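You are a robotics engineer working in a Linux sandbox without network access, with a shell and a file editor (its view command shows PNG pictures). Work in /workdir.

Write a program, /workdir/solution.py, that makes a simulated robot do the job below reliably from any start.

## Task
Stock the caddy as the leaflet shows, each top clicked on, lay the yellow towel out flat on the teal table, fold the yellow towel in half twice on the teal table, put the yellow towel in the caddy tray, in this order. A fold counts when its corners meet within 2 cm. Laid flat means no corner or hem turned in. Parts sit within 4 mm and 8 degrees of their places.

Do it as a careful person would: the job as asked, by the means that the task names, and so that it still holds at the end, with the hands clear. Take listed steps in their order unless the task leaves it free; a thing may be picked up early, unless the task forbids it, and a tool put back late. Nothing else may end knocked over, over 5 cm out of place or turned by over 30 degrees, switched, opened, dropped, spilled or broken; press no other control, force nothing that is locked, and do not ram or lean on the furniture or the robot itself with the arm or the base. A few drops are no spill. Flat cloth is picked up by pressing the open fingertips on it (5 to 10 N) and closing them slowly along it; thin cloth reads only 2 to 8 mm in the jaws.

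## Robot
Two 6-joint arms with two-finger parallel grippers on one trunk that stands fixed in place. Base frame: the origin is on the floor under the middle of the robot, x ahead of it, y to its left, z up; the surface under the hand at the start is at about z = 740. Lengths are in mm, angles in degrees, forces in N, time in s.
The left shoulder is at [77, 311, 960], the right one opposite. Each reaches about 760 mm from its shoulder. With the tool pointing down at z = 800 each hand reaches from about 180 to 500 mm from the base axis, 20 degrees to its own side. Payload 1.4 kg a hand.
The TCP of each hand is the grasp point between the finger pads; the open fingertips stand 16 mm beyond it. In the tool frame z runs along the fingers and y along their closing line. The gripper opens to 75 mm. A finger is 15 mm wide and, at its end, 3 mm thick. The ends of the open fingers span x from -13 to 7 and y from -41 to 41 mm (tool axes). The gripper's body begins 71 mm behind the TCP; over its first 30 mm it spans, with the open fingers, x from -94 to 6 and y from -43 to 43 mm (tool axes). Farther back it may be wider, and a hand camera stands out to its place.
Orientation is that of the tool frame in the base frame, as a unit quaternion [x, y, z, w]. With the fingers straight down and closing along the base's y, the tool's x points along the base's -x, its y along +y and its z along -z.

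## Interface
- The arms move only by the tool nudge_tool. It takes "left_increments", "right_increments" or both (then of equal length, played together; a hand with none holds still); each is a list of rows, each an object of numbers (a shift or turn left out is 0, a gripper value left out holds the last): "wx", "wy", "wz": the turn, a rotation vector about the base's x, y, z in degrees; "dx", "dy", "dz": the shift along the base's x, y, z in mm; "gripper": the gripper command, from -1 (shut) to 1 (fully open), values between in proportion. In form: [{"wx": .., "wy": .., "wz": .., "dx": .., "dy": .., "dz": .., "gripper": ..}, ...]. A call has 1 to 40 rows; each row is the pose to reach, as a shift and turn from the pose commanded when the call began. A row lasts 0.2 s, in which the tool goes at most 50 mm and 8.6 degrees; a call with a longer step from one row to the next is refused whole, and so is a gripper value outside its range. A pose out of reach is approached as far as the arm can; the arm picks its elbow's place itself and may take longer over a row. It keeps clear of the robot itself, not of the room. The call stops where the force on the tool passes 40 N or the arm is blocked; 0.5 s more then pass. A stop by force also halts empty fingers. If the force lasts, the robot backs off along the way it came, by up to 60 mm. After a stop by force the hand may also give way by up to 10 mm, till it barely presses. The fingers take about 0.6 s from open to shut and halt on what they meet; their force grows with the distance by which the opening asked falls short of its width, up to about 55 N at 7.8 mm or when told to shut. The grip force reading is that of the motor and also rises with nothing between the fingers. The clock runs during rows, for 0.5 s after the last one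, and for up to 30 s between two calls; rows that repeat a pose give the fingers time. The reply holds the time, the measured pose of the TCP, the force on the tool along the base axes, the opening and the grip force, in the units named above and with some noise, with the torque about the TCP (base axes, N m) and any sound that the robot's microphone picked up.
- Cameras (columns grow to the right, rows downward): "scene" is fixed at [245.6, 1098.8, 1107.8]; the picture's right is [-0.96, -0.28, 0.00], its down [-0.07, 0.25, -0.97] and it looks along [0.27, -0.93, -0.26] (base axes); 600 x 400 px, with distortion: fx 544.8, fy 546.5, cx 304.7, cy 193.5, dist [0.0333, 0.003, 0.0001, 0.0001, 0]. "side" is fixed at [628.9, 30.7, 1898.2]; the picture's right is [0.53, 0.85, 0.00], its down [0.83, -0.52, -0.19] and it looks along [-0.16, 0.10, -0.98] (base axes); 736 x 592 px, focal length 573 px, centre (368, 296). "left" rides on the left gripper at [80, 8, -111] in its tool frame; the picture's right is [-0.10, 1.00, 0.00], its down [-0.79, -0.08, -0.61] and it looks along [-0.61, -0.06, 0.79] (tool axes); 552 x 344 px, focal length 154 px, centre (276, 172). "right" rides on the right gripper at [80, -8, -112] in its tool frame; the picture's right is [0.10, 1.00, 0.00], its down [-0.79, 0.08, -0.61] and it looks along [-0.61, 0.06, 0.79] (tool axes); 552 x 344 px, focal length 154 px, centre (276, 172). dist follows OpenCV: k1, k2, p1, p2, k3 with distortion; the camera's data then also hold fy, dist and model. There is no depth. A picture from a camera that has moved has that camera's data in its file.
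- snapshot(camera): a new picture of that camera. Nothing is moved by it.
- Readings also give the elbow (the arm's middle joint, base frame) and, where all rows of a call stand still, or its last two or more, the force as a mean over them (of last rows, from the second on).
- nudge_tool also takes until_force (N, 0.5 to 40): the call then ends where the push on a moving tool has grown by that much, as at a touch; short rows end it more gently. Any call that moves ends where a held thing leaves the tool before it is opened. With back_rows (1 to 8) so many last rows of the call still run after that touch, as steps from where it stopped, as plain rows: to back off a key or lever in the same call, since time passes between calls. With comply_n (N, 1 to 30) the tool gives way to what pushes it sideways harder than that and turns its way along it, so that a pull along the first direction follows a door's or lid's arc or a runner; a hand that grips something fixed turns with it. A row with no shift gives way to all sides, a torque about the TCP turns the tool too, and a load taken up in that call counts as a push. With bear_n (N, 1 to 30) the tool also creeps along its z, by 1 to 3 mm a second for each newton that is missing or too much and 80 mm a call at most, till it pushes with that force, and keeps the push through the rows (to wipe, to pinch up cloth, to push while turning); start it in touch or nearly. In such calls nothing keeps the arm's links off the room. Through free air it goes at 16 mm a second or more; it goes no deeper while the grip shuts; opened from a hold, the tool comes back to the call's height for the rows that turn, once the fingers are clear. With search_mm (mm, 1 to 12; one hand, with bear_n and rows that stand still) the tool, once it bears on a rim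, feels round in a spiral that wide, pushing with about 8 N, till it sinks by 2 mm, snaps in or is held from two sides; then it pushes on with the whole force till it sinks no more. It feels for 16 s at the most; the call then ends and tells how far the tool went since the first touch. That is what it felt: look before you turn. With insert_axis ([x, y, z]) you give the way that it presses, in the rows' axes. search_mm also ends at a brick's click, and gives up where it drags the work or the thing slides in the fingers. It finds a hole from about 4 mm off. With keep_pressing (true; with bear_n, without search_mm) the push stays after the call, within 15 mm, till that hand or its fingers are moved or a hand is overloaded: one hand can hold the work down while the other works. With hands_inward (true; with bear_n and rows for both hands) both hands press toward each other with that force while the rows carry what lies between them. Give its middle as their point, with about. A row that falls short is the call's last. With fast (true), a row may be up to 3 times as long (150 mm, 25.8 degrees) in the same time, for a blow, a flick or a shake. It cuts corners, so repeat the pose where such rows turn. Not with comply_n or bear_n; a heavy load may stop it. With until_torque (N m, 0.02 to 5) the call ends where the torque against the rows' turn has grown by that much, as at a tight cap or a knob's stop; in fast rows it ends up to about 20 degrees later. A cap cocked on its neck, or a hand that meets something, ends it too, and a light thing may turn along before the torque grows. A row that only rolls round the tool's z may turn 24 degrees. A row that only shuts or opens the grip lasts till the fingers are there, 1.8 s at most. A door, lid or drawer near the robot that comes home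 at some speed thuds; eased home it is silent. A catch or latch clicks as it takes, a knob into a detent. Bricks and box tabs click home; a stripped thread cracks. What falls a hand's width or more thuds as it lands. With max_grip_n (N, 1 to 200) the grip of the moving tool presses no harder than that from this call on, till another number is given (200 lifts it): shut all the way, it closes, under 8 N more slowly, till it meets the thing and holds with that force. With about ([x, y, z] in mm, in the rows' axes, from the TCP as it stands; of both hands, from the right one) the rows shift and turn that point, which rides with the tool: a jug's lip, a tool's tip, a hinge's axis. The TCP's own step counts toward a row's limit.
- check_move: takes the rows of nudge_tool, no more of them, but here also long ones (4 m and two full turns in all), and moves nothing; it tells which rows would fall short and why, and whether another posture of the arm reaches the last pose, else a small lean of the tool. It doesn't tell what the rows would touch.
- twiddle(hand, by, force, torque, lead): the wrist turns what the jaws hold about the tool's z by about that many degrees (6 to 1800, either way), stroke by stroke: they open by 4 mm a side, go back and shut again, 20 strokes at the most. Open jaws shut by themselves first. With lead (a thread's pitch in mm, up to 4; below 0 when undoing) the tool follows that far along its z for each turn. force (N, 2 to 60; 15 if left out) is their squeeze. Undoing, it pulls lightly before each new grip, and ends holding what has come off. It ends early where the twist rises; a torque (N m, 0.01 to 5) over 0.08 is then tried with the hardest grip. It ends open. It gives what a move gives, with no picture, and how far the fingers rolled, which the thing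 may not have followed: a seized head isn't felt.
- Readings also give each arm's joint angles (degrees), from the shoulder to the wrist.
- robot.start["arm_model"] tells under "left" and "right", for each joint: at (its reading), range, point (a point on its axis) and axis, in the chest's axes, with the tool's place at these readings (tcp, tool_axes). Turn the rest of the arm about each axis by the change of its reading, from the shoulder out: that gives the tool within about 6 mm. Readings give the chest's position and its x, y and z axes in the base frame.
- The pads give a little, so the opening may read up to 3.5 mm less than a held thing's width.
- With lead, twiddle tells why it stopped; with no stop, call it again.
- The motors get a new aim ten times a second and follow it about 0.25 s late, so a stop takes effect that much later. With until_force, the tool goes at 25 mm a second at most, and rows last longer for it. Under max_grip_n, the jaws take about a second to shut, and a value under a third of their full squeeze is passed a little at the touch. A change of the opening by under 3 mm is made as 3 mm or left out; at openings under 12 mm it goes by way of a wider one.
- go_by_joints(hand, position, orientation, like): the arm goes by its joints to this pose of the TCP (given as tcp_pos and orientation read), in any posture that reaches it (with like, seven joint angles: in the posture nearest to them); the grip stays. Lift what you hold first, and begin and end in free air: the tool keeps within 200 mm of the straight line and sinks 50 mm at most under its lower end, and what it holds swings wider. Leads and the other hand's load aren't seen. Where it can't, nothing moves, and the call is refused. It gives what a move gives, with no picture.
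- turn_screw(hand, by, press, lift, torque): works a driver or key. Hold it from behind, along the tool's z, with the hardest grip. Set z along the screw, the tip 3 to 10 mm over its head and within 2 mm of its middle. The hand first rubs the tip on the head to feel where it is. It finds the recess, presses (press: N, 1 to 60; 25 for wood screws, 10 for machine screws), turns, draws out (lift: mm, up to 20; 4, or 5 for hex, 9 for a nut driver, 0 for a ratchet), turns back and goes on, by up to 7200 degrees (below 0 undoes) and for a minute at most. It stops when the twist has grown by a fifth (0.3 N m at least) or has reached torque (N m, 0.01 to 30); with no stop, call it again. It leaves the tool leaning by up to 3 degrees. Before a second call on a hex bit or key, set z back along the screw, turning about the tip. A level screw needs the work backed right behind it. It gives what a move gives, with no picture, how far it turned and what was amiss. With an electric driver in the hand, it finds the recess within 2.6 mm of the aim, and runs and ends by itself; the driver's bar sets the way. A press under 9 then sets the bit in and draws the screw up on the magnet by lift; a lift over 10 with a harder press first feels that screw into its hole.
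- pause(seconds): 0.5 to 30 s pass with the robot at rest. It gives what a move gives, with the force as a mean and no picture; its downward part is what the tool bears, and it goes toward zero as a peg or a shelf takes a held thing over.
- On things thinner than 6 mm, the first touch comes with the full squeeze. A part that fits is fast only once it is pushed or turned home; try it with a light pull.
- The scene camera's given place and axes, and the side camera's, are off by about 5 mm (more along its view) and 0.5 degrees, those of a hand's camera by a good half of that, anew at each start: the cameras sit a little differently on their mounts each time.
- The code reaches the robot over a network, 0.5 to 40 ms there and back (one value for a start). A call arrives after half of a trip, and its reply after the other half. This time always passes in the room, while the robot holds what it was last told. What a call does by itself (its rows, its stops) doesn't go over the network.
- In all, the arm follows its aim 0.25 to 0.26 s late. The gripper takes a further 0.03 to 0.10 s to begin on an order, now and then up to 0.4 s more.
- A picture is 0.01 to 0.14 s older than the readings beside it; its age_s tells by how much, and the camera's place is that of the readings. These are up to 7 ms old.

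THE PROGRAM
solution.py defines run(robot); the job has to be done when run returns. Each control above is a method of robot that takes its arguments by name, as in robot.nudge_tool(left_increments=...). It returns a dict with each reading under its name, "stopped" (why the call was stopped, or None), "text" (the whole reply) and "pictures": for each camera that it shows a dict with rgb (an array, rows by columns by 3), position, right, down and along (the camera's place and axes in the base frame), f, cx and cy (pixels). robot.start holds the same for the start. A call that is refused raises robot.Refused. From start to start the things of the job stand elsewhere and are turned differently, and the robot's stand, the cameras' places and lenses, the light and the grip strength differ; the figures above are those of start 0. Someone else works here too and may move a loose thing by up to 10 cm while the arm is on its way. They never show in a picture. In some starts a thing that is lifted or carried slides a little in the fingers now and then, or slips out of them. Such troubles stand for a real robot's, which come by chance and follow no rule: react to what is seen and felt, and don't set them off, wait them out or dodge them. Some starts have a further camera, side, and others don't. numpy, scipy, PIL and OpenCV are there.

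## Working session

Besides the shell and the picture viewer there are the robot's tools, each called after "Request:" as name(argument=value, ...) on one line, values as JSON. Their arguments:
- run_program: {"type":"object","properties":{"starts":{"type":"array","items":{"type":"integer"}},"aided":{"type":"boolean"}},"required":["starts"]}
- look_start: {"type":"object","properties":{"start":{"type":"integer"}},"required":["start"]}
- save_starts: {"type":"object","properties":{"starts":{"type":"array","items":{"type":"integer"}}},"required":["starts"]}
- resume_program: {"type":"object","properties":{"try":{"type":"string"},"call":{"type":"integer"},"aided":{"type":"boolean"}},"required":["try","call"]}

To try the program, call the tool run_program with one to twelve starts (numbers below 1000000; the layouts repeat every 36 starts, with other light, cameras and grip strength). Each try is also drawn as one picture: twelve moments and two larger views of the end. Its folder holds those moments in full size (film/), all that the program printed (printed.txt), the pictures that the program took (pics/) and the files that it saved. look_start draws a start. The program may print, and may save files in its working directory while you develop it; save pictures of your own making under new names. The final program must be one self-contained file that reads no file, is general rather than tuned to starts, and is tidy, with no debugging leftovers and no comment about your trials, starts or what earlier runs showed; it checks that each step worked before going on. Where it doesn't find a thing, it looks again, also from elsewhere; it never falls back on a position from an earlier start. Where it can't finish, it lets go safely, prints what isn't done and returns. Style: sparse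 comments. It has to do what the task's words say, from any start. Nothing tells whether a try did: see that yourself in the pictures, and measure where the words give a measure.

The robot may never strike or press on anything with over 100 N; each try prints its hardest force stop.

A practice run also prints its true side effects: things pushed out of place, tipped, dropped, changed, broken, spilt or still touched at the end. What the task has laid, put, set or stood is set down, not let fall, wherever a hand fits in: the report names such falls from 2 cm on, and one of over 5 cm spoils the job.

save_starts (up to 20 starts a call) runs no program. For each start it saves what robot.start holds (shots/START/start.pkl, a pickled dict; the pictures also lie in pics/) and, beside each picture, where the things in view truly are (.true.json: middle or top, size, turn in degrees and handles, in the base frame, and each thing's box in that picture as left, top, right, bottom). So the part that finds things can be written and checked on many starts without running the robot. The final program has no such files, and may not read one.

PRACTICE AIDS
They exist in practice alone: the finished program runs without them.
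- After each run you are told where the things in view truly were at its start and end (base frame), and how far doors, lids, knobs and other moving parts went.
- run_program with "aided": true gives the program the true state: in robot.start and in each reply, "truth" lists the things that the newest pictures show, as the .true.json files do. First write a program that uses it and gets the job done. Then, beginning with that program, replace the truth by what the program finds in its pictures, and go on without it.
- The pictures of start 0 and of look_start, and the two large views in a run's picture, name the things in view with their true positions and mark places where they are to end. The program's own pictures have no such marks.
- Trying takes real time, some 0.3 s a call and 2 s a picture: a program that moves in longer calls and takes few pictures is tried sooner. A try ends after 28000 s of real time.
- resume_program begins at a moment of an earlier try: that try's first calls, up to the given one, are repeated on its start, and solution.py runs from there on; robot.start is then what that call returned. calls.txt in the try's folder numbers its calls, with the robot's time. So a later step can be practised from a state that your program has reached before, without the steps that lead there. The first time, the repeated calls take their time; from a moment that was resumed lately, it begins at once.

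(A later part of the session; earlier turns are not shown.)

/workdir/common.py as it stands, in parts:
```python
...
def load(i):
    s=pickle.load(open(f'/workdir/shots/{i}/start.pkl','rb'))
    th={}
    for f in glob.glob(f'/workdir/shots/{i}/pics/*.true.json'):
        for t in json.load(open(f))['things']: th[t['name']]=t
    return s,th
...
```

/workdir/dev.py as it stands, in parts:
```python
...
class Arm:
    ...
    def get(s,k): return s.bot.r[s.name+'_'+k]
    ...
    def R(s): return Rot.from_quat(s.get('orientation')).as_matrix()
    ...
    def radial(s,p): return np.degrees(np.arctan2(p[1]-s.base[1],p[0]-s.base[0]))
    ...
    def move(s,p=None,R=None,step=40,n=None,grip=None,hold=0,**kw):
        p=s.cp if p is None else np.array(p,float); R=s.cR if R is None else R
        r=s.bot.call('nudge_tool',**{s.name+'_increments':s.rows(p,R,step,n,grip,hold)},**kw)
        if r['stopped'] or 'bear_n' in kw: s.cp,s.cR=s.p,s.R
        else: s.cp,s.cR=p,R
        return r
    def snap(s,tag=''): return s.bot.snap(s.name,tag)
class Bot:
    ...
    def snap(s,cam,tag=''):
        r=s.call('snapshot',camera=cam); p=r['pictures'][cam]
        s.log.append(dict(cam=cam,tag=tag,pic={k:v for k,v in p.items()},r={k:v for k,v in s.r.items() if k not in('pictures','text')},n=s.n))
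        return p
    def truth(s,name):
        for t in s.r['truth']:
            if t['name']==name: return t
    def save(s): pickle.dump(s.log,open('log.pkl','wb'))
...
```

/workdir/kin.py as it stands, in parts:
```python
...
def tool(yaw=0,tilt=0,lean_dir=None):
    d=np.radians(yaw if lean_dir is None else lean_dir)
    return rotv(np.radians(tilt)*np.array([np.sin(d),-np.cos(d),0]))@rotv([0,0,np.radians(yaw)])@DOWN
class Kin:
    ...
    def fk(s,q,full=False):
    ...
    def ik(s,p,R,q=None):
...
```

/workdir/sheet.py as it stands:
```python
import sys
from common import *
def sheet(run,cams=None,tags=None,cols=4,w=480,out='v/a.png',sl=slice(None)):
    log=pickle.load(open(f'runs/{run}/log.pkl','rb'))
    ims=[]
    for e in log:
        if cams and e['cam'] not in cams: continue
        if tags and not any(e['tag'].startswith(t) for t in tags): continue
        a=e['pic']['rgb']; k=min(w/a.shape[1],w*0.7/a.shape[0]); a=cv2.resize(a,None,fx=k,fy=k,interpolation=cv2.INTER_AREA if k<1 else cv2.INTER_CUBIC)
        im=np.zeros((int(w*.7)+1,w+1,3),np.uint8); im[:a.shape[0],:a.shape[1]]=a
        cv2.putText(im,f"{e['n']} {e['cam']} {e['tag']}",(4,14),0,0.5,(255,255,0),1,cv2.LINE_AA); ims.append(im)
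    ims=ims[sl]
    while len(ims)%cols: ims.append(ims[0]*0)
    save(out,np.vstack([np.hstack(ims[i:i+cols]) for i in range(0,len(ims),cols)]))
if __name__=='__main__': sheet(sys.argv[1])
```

Request:
run_program(starts=[18,20,35], aided=true)

```text
start 18: the program ran to its end; ended at 39 s after 37 calls; force stops 0; side effects: none; picture: runs/005_start18/film.png
truly, at the start (base frame, mm): wax tin middle [435.0, 205.0, 760.0], turned -82.0 degrees; wax applicator middle [298.0, 147.0, 759.0], turned 13.0 degrees; polish bottle middle [538.0, 116.0, 789.0], turned 142.0 degrees; wax tin lid middle [652.0, 163.0, 746.0], turned 30.0 degrees; polish cap middle [451.0, 68.0, 750.0], turned -2.0 degrees; applicator grip middle [426.0, 126.0, 754.0], turned 81.0 degrees; yellow towel middle [474.0, -172.0, 759.0], its own corners [[467.0, -170.0, 742.0], [414.0, -322.0, 743.0], [565.0, -242.0, 748.0], [512.0, -24.0, 743.0]], 39% lying open; teal table top [591.0, 100.0, 740.0], turned -90.0 degrees; caddy tray top [420.0, 440.0, 748.0], turned -90.0 degrees; waxing caddy middle [420.0, 405.0, 755.0], turned -90.0 degrees
truly, at the end (base frame, mm): wax tin middle [435.0, 205.0, 760.0], turned -82.0 degrees; wax applicator middle [298.0, 147.0, 759.0], turned 13.0 degrees; polish bottle middle [538.0, 116.0, 789.0], turned 142.0 degrees; wax tin lid middle [652.0, 163.0, 746.0], turned 30.0 degrees; polish cap middle [451.0, 68.0, 750.0], turned -2.0 degrees; applicator grip middle [426.0, 126.0, 754.0], turned 81.0 degrees; yellow towel middle [478.0, -172.0, 759.0], its own corners [[467.0, -170.0, 742.0], [414.0, -322.0, 743.0], [565.0, -242.0, 748.0], [532.0, -24.0, 743.0]], 39% lying open; teal table top [591.0, 100.0, 740.0],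 turned -90.0 degrees; caddy tray top [420.0, 440.0, 748.0], turned -90.0 degrees; waxing caddy middle [420.0, 405.0, 755.0], turned -90.0 degrees

start 20: the program ran to its end; ended at 39 s after 37 calls; force stops 0; side effects: none; picture: runs/005_start20/film.png
truly, at the start (base frame, mm): wax tin middle [328.0, 26.0, 760.0], turned 177.0 degrees; wax applicator middle [302.0, 205.0, 759.0], turned 66.0 degrees; polish bottle middle [553.0, 176.0, 789.0], turned 121.0 degrees; wax tin lid middle [537.0, 57.0, 746.0], turned 73.0 degrees; polish cap middle [436.0, 199.0, 750.0], turned -67.0 degrees; applicator grip middle [382.0, 94.0, 754.0], turned -108.0 degrees; yellow towel middle [371.0, -170.0, 762.0], its own corners [[376.0, -167.0, 743.0], [265.0, -285.0, 747.0], [395.0, -251.0, 784.0], [464.0, -53.0, 743.0]], 31% lying open; teal table top [491.0, 100.0, 740.0], turned -90.0 degrees; caddy tray top [320.0, 440.0, 748.0], turned -90.0 degrees; waxing caddy middle [320.0, 405.0, 755.0], turned -90.0 degrees; leaflet middle [610.0, 482.0, 873.0], turned -100.0 degrees
truly, at the end (base frame, mm): wax tin middle [328.0, 26.0, 760.0], turned 177.0 degrees; wax applicator middle [302.0, 205.0, 759.0], turned 66.0 degrees; polish bottle middle [553.0, 176.0, 789.0], turned 121.0 degrees; wax tin lid middle [537.0, 57.0, 746.0], turned 73.0 degrees; polish cap middle [436.0, 199.0, 750.0], turned -67.0 degrees; applicator grip middle [382.0, 94.0, 754.0], turned -108.0 degrees; yellow towel middle [381.0, -356.0, 752.0], its own corners [[405.0, -264.0, 749.0], [378.0, -249.0, 743.0], [459.0, -367.0, 752.0], [404.0, -492.0, 743.0]], 38% lying open; teal table top [491.0, 100.0, 740.0], turned -90.0 degrees; caddy tray top [320.0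, 440.0, 748.0], turned -90.0 degrees; waxing caddy middle [320.0, 405.0, 755.0], turned -90.0 degrees; leaflet middle [610.0, 482.0, 873.0], turned -100.0 degrees

start 35: the program ran to its end; ended at 39 s after 37 calls; force stops 0; side effects: none; picture: runs/005_start35/film.png
truly, at the start (base frame, mm): wax tin middle [368.0, 137.0, 760.0], turned -177.0 degrees; wax applicator middle [552.0, 6.0, 759.0], turned -91.0 degrees; polish bottle middle [617.0, 225.0, 789.0], turned -15.0 degrees; wax tin lid middle [404.0, -16.0, 746.0], turned -55.0 degrees; polish cap middle [544.0, 91.0, 750.0], turned 141.0 degrees; applicator grip middle [482.0, 52.0, 754.0], turned -117.0 degrees; yellow towel middle [523.0, -221.0, 762.0], its own corners [[528.0, -207.0, 743.0], [418.0, -327.0, 751.0], [547.0, -302.0, 760.0], [599.0, -101.0, 743.0]], 30% lying open; teal table top [591.0, 50.0, 740.0], turned -90.0 degrees; caddy tray top [420.0, 390.0, 748.0], turned -90.0 degrees; waxing caddy middle [420.0, 355.0, 755.0], turned -90.0 degrees
truly, at the end (base frame, mm): wax tin middle [368.0, 137.0, 760.0], turned -177.0 degrees; wax applicator middle [552.0, 6.0, 759.0], turned -91.0 degrees; polish bottle middle [617.0, 225.0, 789.0], turned -15.0 degrees; wax tin lid middle [404.0, -16.0, 746.0], turned -55.0 degrees; polish cap middle [544.0, 91.0, 750.0], turned 141.0 degrees; applicator grip middle [482.0, 52.0, 754.0], turned -117.0 degrees; yellow towel middle [530.0, -222.0, 761.0], its own corners [[528.0, -207.0, 743.0], [418.0, -327.0, 753.0], [547.0, -304.0, 757.0], [626.0, -107.0, 743.0]], 31% lying open; teal table top [591.0, 50.0, 740.0], turned -90.0 degrees; caddy tray top [420.0, 390.0, 748.0], turned -90.0 degrees; waxing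 caddy middle [420.0, 355.0, 755.0], turned -90.0 degrees
```

```bash
cd /workdir; ls runs; cat runs/005_start18/out.txt | sed "s/'name': 'yellow towel', //; s/'corners'.*'top_z/top_z/"; python3 sheet.py 005_start18; ls -l --time-style=full-iso runs/005*/solution.py runs/005*/log.pkl runs/005*/film.png
```

```text
003_start0
004_start10
004_start6
005_start18
005_start20
005_start35
corner [512. -24. 743.] 75.59997869320893 29.699577240048157 | real 3
press None [504.1 -45.7 766.5] [-2.3 -0.4  5.4] 8.0 | real 21
shut None [511.4 -42.5 762.5] [-1.8 -0.8  9.6] 0.0 40.1 11.3 | real 44
pinched {'centre': [478.0, -172.0, 759.0], top_z': 805.0, 'own_corners': [[467.0, -170.0, 742.0], [414.0, -322.0, 743.0], [565.0, -242.0, 748.0], [536.0, -26.0, 743.0]], 'lies_open': 0.39} 0.0 | real 49
up100 {'centre': [478.0, -172.0, 759.0], top_z': 805.0, 'own_corners': [[467.0, -170.0, 742.0], [414.0, -322.0, 743.0], [565.0, -242.0, 748.0], [532.0, -24.0, 743.0]], 'lies_open': 0.39} 0.0 | real 59
None [ 392.4 -183.7 1158.6] [ 0.7  1.6 -2.8] | real 63
hang {'centre': [478.0, -172.0, 759.0], top_z': 805.0, 'own_corners': [[467.0, -170.0, 742.0], [414.0, -322.0, 743.0], [565.0, -242.0, 748.0], [532.0, -24.0, 743.0]], 'lies_open': 0.39} 0.0 | real 68
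touch {'centre': [478.0, -172.0, 759.0], top_z': 805.0, 'own_corners': [[467.0, -170.0, 742.0], [414.0, -322.0, 743.0], [565.0, -242.0, 748.0], [532.0, -24.0, 743.0]], 'lies_open': 0.39} 0.0 | real 82
half {'centre': [478.0, -172.0, 759.0], top_z': 805.0, 'own_corners': [[467.0, -170.0, 742.0], [414.0, -322.0, 743.0], [565.0, -242.0, 748.0], [532.0, -24.0, 743.0]], 'lies_open': 0.39} 0.0 | real 89
down {'centre': [478.0, -172.0, 759.0], top_z': 805.0, 'own_corners': [[467.0, -170.0, 742.0], [414.0, -322.0, 743.0], [565.0, -242.0, 748.0], [532.0, -24.0, 743.0]], 'lies_open': 0.39} 0.0 | real 94
laid {'centre': [478.0, -172.0, 759.0], top_z': 805.0, 'own_corners': [[467.0, -170.0, 742.0], [414.0, -322.0, 743.0], [565.0, -242.0, 748.0], [532.0, -24.0, 743.0]], 'lies_open': 0.39} 75.0 | real 105
-rw-r--r-- 1 agent agent  1639779 1970-01-01 00:00:00.000000000 +0000 runs/005_start18/film.png
-rw-r--r-- 1 agent agent 17088456 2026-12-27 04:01:22.690860209 +0000 runs/005_start18/log.pkl
-rw-r--r-- 1 agent agent     1478 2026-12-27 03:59:34.998047165 +0000 runs/005_start18/solution.py
-rw-r--r-- 1 agent agent  1555540 1970-01-01 00:00:00.000000000 +0000 runs/005_start20/film.png
-rw-r--r-- 1 agent agent 17092656 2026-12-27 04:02:36.894863339 +0000 runs/005_start20/log.pkl
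-rw-r--r-- 1 agent agent     1478 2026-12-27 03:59:36.327902936 +0000 runs/005_start20/solution.py
-rw-r--r-- 1 agent agent  1518312 1970-01-01 00:00:00.000000000 +0000 runs/005_start35/film.png
-rw-r--r-- 1 agent agent 17089727 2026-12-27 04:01:27.686860420 +0000 runs/005_start35/log.pkl
-rw-r--r-- 1 agent agent     1478 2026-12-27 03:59:34.445992310 +0000 runs/005_start35/solution.py
```

View /workdir/v/a.png

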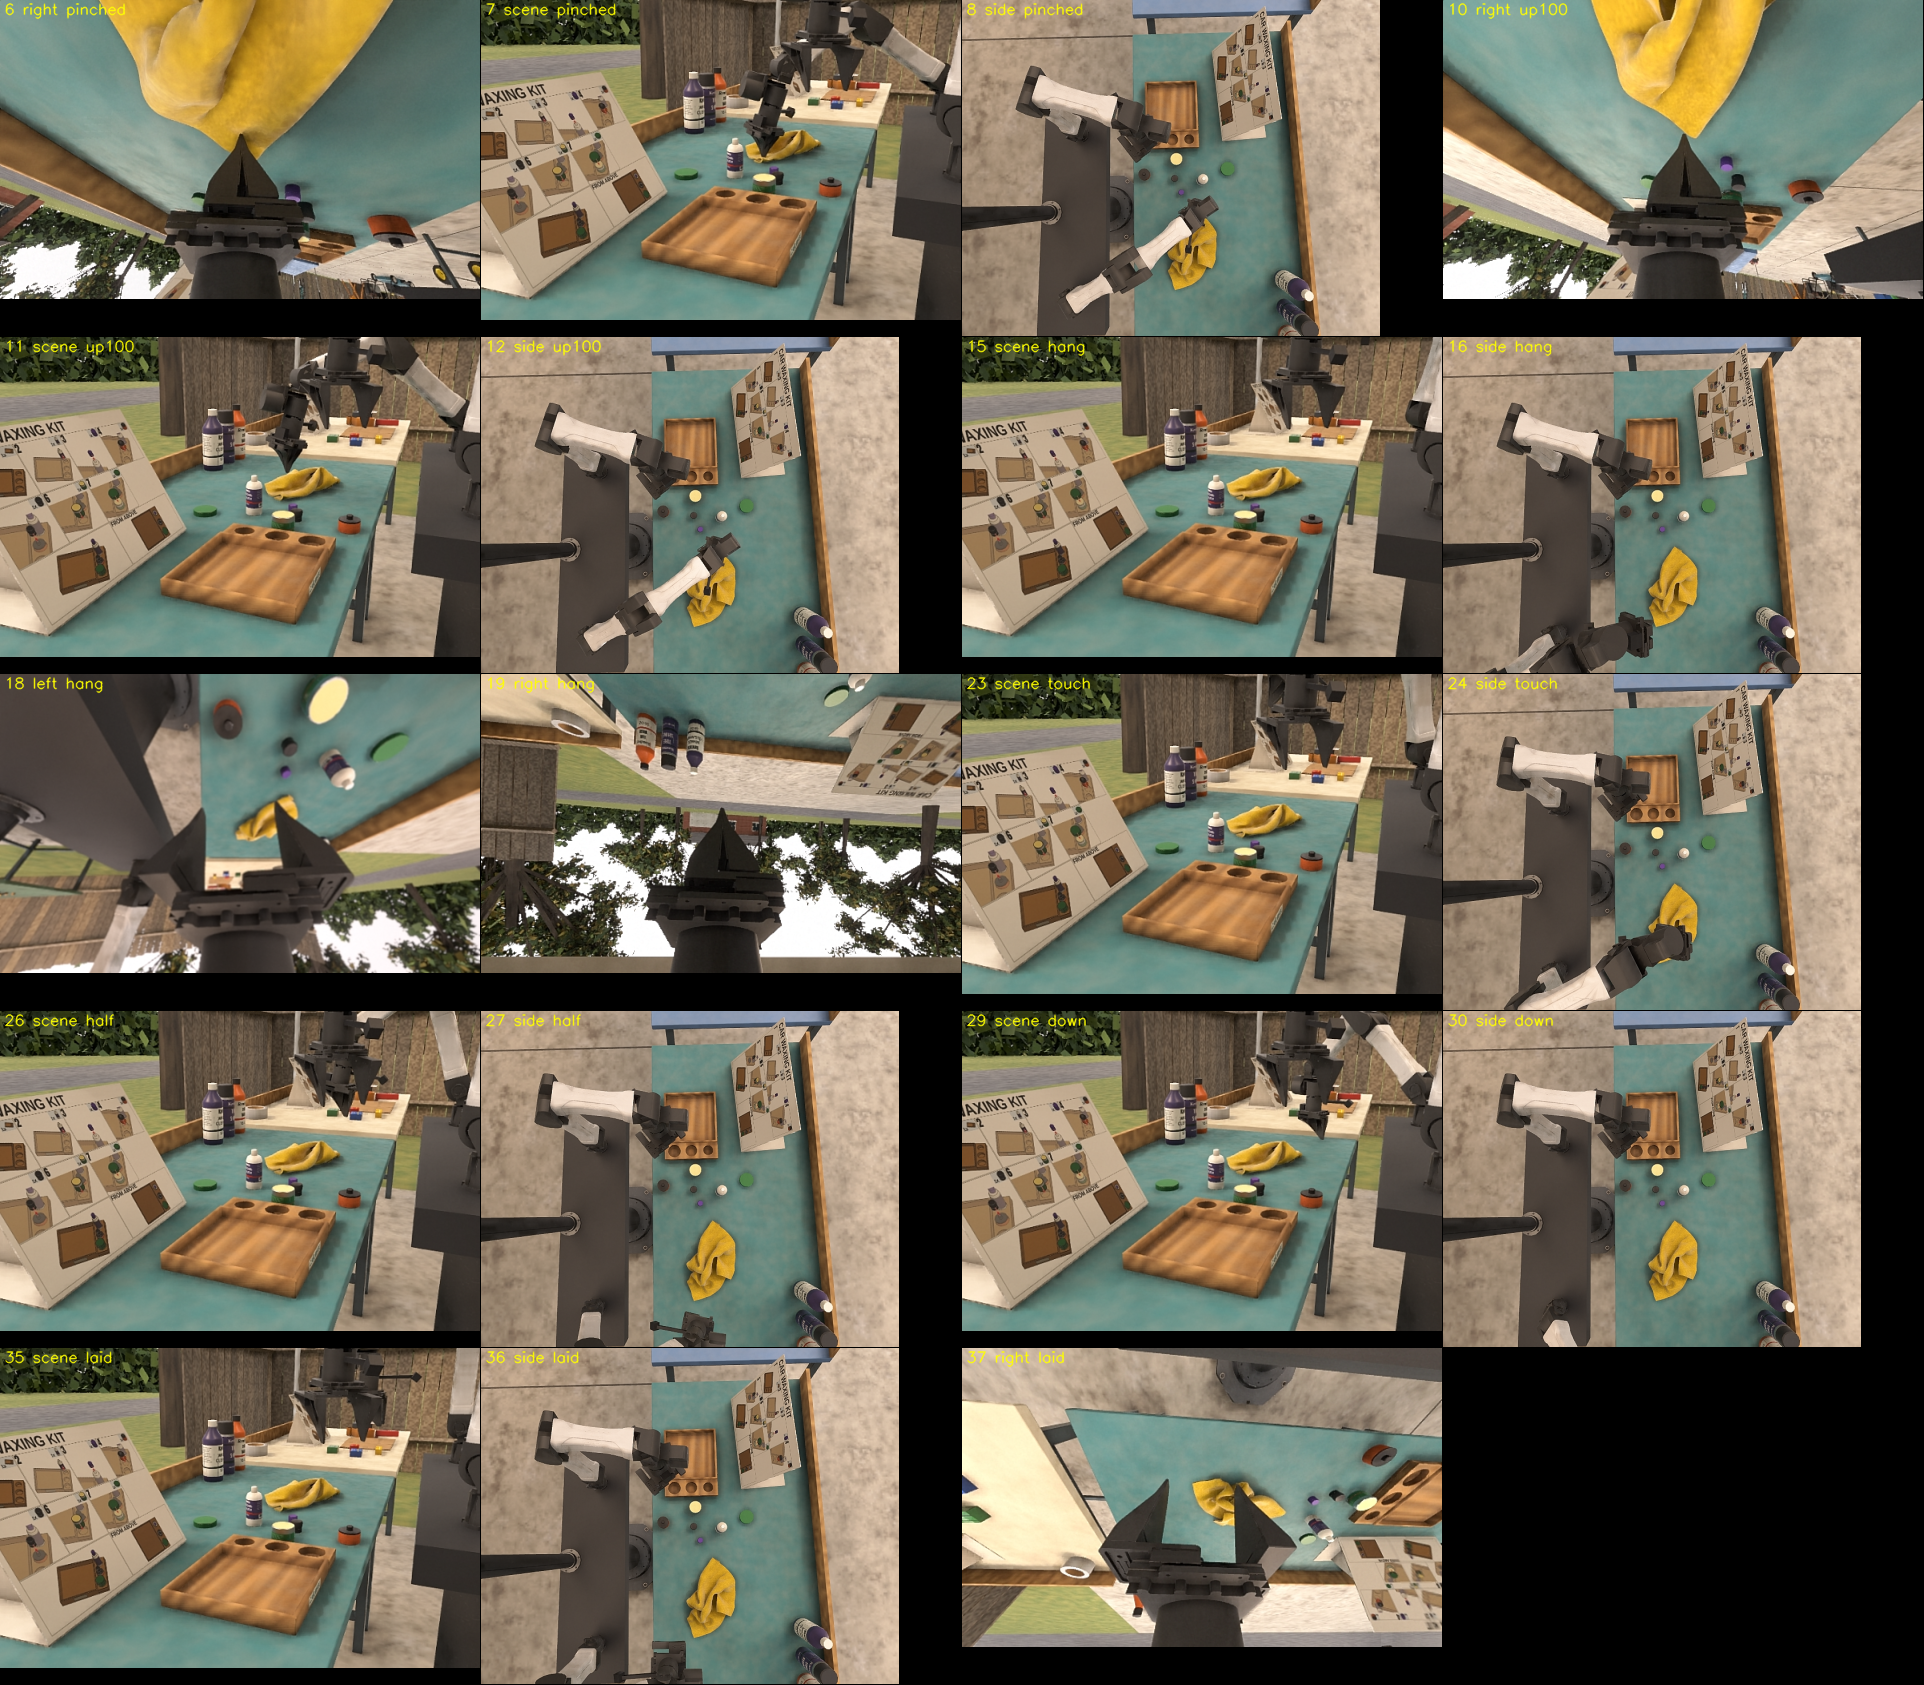

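```bash
cd /workdir; cat runs/005_start20/out.txt | sed "s/'name': 'yellow towel', //; s/'corners'.*'top_z/top_z/; s/\.0//g"; head -4 runs/005_start35/out.txt | cut -c1-150;  python3 -c "
from sheet import *
log=pickle.load(open('runs/005_start20/log.pkl','rb'))
print([(e['n'],e['cam'],e['tag']) for e in log])
L={e['n']:e['pic']['rgb'] for e in log}
def c(n,b=None):
    a=L[n] if b is None else L[n][b[0]:b[1],b[2]:b[3]]
    return cv2.resize(a,(552,344),interpolation=cv2.INTER_CUBIC)
b=(50,250,140,460)
save('v/a.png',np.vstack([np.hstack([c(6),c(10),c(11,b)]),np.hstack([c(15),c(18),c(19)]),np.hstack([c(26,b),c(36),c(37)])]))
"
```

```text
corner [464. -53. 743.] 51.519801751656985 30.48554225244282 | real 2
press None [449.4 -70.6 760.3] [-5.5 -3.8  7. ] 7.4 | real 22
shut None [459.9 -65.8 757.3] [-2.7 -3.4  9.7] 2.7 58.8 12.1 | real 54
pinched {'centre': [379, -168, 760], top_z': 803, 'own_corners': [[376, -167, 743], [268, -284, 758], [428, -258, 760], [474, -49, 742]], 'lies_open': 0.32} 2.7 | real 62
up100 {'centre': [379, -167, 765], top_z': 819, 'own_corners': [[376, -167, 743], [268, -284, 758], [435, -257, 758], [473, -41, 760]], 'lies_open': 0.31} 2.7 | real 76
None [ 388.8 -185.2 1160.3] [-0.3  0.7 -1.3] | real 92
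hang {'centre': [390, -178, 962], top_z': 1169, 'own_corners': [[397, -195, 844], [350, -209, 755], [420, -102, 940], [446, -148, 1123]], 'lies_open': 0.13} 2.7 | real 104
touch {'centre': [460, -123, 900], top_z': 1102, 'own_corners': [[458, -149, 782], [409, -139, 744], [514, -81, 869], [515, -92, 1054]], 'lies_open': 0.13} 2.7 | real 134
half {'centre': [413, -225, 766], top_z': 865, 'own_corners': [[435, -154, 749], [409, -139, 743], [493, -242, 746], [437, -320, 820]], 'lies_open': 0.33} 2.7 | real 148
down {'centre': [381, -357, 752], top_z': 768, 'own_corners': [[405, -264, 749], [379, -249, 743], [458, -368, 752], [405, -482, 745]], 'lies_open': 0.38} 2.7 | real 164
laid {'centre': [381, -356, 752], top_z': 774, 'own_corners': [[405, -264, 749], [378, -249, 743], [459, -367, 752], [404, -492, 743]], 'lies_open': 0.38} 74.7 | real 179
corner [ 599. -101.  743.] 57.65255650055798 18.890583326812205 | real 2
press None [ 570.7 -122.3  765.5] [8.5 4.  5.6] 7.6 | real 23
shut None [ 582.1 -119.5  761.2] [-4.8 -1.1  7.8] 0.0 41.2 11.4 | real 48
pinched {'name': 'yellow towel', 'centre': [530.0, -222.0, 761.0], 'corners': [[418.0, -327.0, 753.0], [454.0, -339.0, 762.0], [639.0, -159.0, 743.0],
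[(6, 'right', 'pinched'), (7, 'scene', 'pinched'), (8, 'side', 'pinched'), (10, 'right', 'up100'), (11, 'scene', 'up100'), (12, 'side', 'up100'), (15, 'scene', 'hang'), (16, 'side', 'hang'), (18, 'left', 'hang'), (19, 'right', 'hang'), (23, 'scene', 'touch'), (24, 'side', 'touch'), (26, 'scene', 'half'), (27, 'side', 'half'), (29, 'scene', 'down'), (30, 'side', 'down'), (35, 'scene', 'laid'), (36, 'side', 'laid'), (37, 'right', 'laid')]
```

View /workdir/v/a.png

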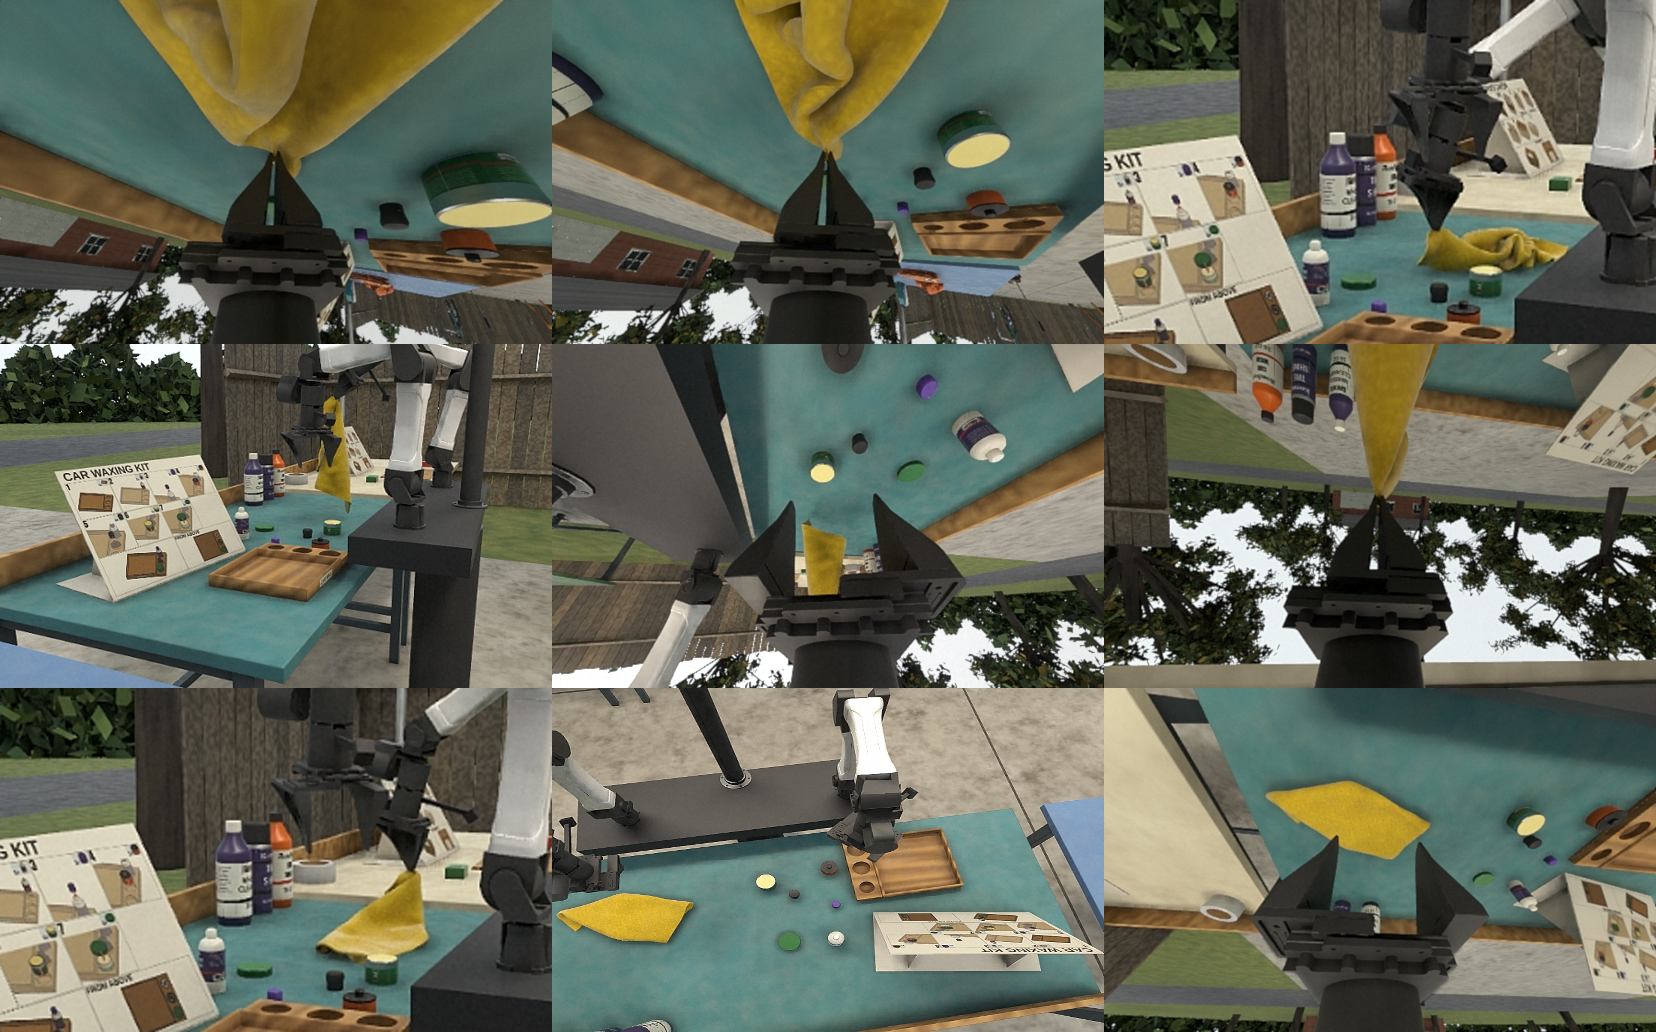

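```bash
cd /workdir; cat > solution.py <<'E'
import sys; sys.path.insert(0,'/workdir')
from dev import *
def run(robot):
    b=Bot(robot); L,R=b.L,b.Rt
    rec=[]
    def note(arm,tag): rec.append(dict(arm=arm.name,tag=tag,cp=arm.cp.copy(),cR=arm.cR.copy(),p=arm.p,R=arm.R,q=arm.q,f=np.array(b.r.get(arm.name+'_mean force',arm.f)),f1=arm.f,t=np.array(arm.get('ft_torque')),stopped=b.r['stopped'],time=b.r['time']))
    c=np.array(b.truth('waxing caddy')['centre'])
    try:
        R.move([330,-330,1000],tool(0,10))
        L.move([c[0]-20,c[1]-60,900],tool(-10,10))
        q0,_=L.kin.ik(L.cp,L.cR,L.q)
        for a in (3,3.3,3.6,3.3,3,2.7,2.4,2.1,1.8,0,-0.3,0,0.3,0.6,0.9,1.2):
            p,Rr=L.kin.fk(q0+np.radians(a)*np.array([1,1,-1,1,1,1])); L.move(p,Rr,hold=1); note(L,'step')
        for n in ('polish bottle','polish cap','wax applicator','applicator grip','wax tin','wax tin lid'):
            t=b.truth(n); p=np.array(t['centre'])
            rad=L.radial(p); d=np.array([np.cos(np.radians(rad)),np.sin(np.radians(rad)),0])
            for tilt,back,z in((0,10,865),(25,40,865)):
                P=np.r_[(p-back*d)[:2],z]
                if L.kin.ik(P,tool(rad,tilt),L.q)[1]<0.5: L.move(P,tool(rad,tilt),hold=1); note(L,'free'); L.snap(n)
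        L.move([c[0]-30,c[1]+35,880],tool(0,0),grip=-1,hold=2); L.snap('closed')
        for xy,tilt in (([c[0]-30,c[1]+35],0),([c[0]+40,c[1]],20)):
            Rr=tool(L.radial(xy),tilt)
            L.move([*xy,830],Rr); L.move([*xy,785],Rr,hold=2); note(L,'above')
            for z in (775,768,761,754,747,740,730,720,730,740,754,768,785):
                L.move([*xy,z],Rr,n=2,hold=3); note(L,'press')
            L.move([*xy,830],Rr)
        r=L.move([*xy,740],Rr,step=5,until_force=5); print(r['text']); note(L,'until')
        L.move(L.cp+[0,0,60],hold=2); note(L,'after')
        L.snap('tray')
    finally:
        b.save(); pickle.dump(rec,open('rec.pkl','wb'))
E
```

```text
(no output)
```

Request:
run_program(starts=[1,3], aided=true)

```text
start 1: the program ran to its end; ended at 89 s after 77 calls; force stops 5, the hardest at 62 N; side effects: none; picture: runs/006_start1/film.png
truly, at the start (base frame, mm): wax tin middle [453.0, -47.0, 760.0], turned 180.0 degrees; wax applicator middle [251.0, 84.0, 759.0], turned 173.0 degrees; polish bottle middle [398.0, 85.0, 789.0], turned -176.0 degrees; wax tin lid middle [370.0, -4.0, 746.0], turned 10.0 degrees; polish cap middle [296.0, 28.0, 750.0], turned 14.0 degrees; applicator grip middle [491.0, 131.0, 754.0], turned -27.0 degrees; yellow towel middle [350.0, -308.0, 762.0], its own corners [[354.0, -295.0, 743.0], [233.0, -405.0, 755.0], [391.0, -390.0, 783.0], [445.0, -209.0, 744.0]], 29% lying open; teal table top [491.0, 0.0, 740.0], turned -90.0 degrees; caddy tray top [320.0, 340.0, 748.0], turned -90.0 degrees; waxing caddy middle [320.0, 305.0, 755.0], turned -90.0 degrees
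truly, at the end (base frame, mm): wax tin middle [453.0, -47.0, 760.0], turned 180.0 degrees; wax applicator middle [251.0, 84.0, 759.0], turned 173.0 degrees; polish bottle middle [398.0, 85.0, 789.0], turned -176.0 degrees; wax tin lid middle [370.0, -4.0, 746.0], turned 10.0 degrees; polish cap middle [296.0, 28.0, 750.0], turned 14.0 degrees; applicator grip middle [491.0, 131.0, 754.0], turned -27.0 degrees; yellow towel middle [350.0, -308.0, 762.0], its own corners [[354.0, -295.0, 743.0], [233.0, -405.0, 755.0], [391.0, -390.0, 783.0], [445.0, -209.0, 744.0]], 29% lying open; teal table top [491.0, 0.0, 740.0], turned -90.0 degrees; caddy tray top [320.0, 340.0, 748.0], turned -90.0 degrees; waxing caddy middle [320.0, 305.0, 755.0], turned -90.0 degrees; leaflet middle [600.0, 447.0, 873.0], turned -93.0 degrees
time: 87.9
left_tcp_pos: [365.2, 305.9, 767.7]
left_orientation: [-0.008, 0.983, 0.0, 0.184]
left_contact_force: [0.6, -0.1, 1.2]
left_ft_torque: [0.03, 0.03, -0.01]
left_grip_width: 0.0
left_gripper_force: 0.2
left_joint angles: [-1.2, 19.4, 0.0, 137.4, 2.1, 89.8, -0.2]
left_elbow: [168.1, 302.1, 1209.1]
right_tcp_pos: [329.9, -330.4, 999.3]
right_orientation: [0.0, 0.996, -0.003, 0.087]
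right_contact_force: [0.7, -0.2, -0.2]
right_ft_torque: [-0.01, 0.02, 0.0]
right_grip_width: 75.0
right_gripper_force: 0.1
right_joint angles: [-6.0, 0.3, 0.0, 98.9, 70.7, 89.2, -5.8]
right_elbow: [80.9, -302.1, 1224.0]
left joints allow a turn about the tool's z of: [120.0, -120.0]
chest position: [0.0, 0.1, 959.8]
chest axes: [[1.0, 0.0, 0.0], [0.0, 1.0, 0.0], [0.0, 0.0, 1.0]]
stops so far: 5, the hardest at 62 N
stopped in row 14 (left hand): the force on the tool changed by as much as was asked; the commanded pose now lies on the row's line, as far along as the tool got

start 3: the program ran to its end; ended at 89 s after 77 calls; force stops 0; side effects: none; picture: runs/006_start3/film.png
truly, at the start (base frame, mm): wax tin middle [300.0, 143.0, 760.0], turned 19.0 degrees; wax applicator middle [495.0, 80.0, 759.0], turned -177.0 degrees; polish bottle middle [265.0, 5.0, 789.0], turned -171.0 degrees; wax tin lid middle [420.0, 87.0, 746.0], turned -86.0 degrees; polish cap middle [367.0, 1.0, 750.0], turned 164.0 degrees; applicator grip middle [199.0, 134.0, 754.0], turned 93.0 degrees; yellow towel middle [334.0, -258.0, 761.0], its own corners [[336.0, -256.0, 742.0], [286.0, -397.0, 743.0], [429.0, -332.0, 753.0], [367.0, -108.0, 743.0]], 35% lying open; teal table top [491.0, 50.0, 740.0], turned -90.0 degrees; caddy tray top [320.0, 390.0, 748.0], turned -90.0 degrees; waxing caddy middle [320.0, 355.0, 755.0], turned -90.0 degrees; leaflet middle [636.0, 372.0, 873.0], turned -93.0 degrees
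truly, at the end (base frame, mm): wax tin middle [300.0, 143.0, 760.0], turned 19.0 degrees; wax applicator middle [495.0, 80.0, 759.0], turned -177.0 degrees; polish bottle middle [265.0, 5.0, 789.0], turned -171.0 degrees; wax tin lid middle [420.0, 87.0, 746.0], turned -86.0 degrees; polish cap middle [367.0, 1.0, 750.0], turned 164.0 degrees; applicator grip middle [199.0, 134.0, 754.0], turned 93.0 degrees; yellow towel middle [334.0, -258.0, 761.0], its own corners [[336.0, -256.0, 742.0], [286.0, -397.0, 743.0], [429.0, -332.0, 753.0], [367.0, -108.0, 743.0]], 35% lying open; teal table top [491.0, 50.0, 740.0], turned -90.0 degrees; caddy tray top [320.0, 390.0, 748.0], turned -90.0 degrees; waxing caddy middle [320.0, 355.0, 755.0], turned -90.0 degrees; leaflet middle [636.0, 372.0, 873.0], turned -93.0 degrees
time: 87.7
left_tcp_pos: [336.6, 355.6, 763.5]
left_orientation: [-0.087, 0.995, 0.005, 0.042]
left_contact_force: [2.0, 0.7, 1.3]
left_ft_torque: [-0.07, 0.0, 0.03]
left_grip_width: 0.0
left_gripper_force: 41.7
left_joint angles: [-11.1, 26.7, 0.0, 125.6, 22.8, 90.1, -1.1]
left_elbow: [195.8, 327.0, 1196.1]
right_tcp_pos: [330.5, -328.0, 1001.5]
right_orientation: [0.002, 0.996, -0.001, 0.085]
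right_contact_force: [-0.1, -0.7, 0.3]
right_ft_torque: [-0.03, -0.03, 0.01]
right_grip_width: 75.0
right_gripper_force: 0.1
right_joint angles: [-5.5, 0.8, 0.0, 98.0, 71.6, 89.2, -5.3]
right_elbow: [83.9, -302.0, 1224.1]
left joints allow a turn about the tool's z of: [120.0, -120.0]
chest position: [0.2, -0.0, 959.9]
chest axes: [[1.0, 0.0, 0.0], [0.0, 1.0, 0.0], [0.0, 0.0, 1.0]]
stopped in row 16 (left hand): the force on the tool changed by as much as was asked; the commanded pose now lies on the row's line, as far along as the tool got
```

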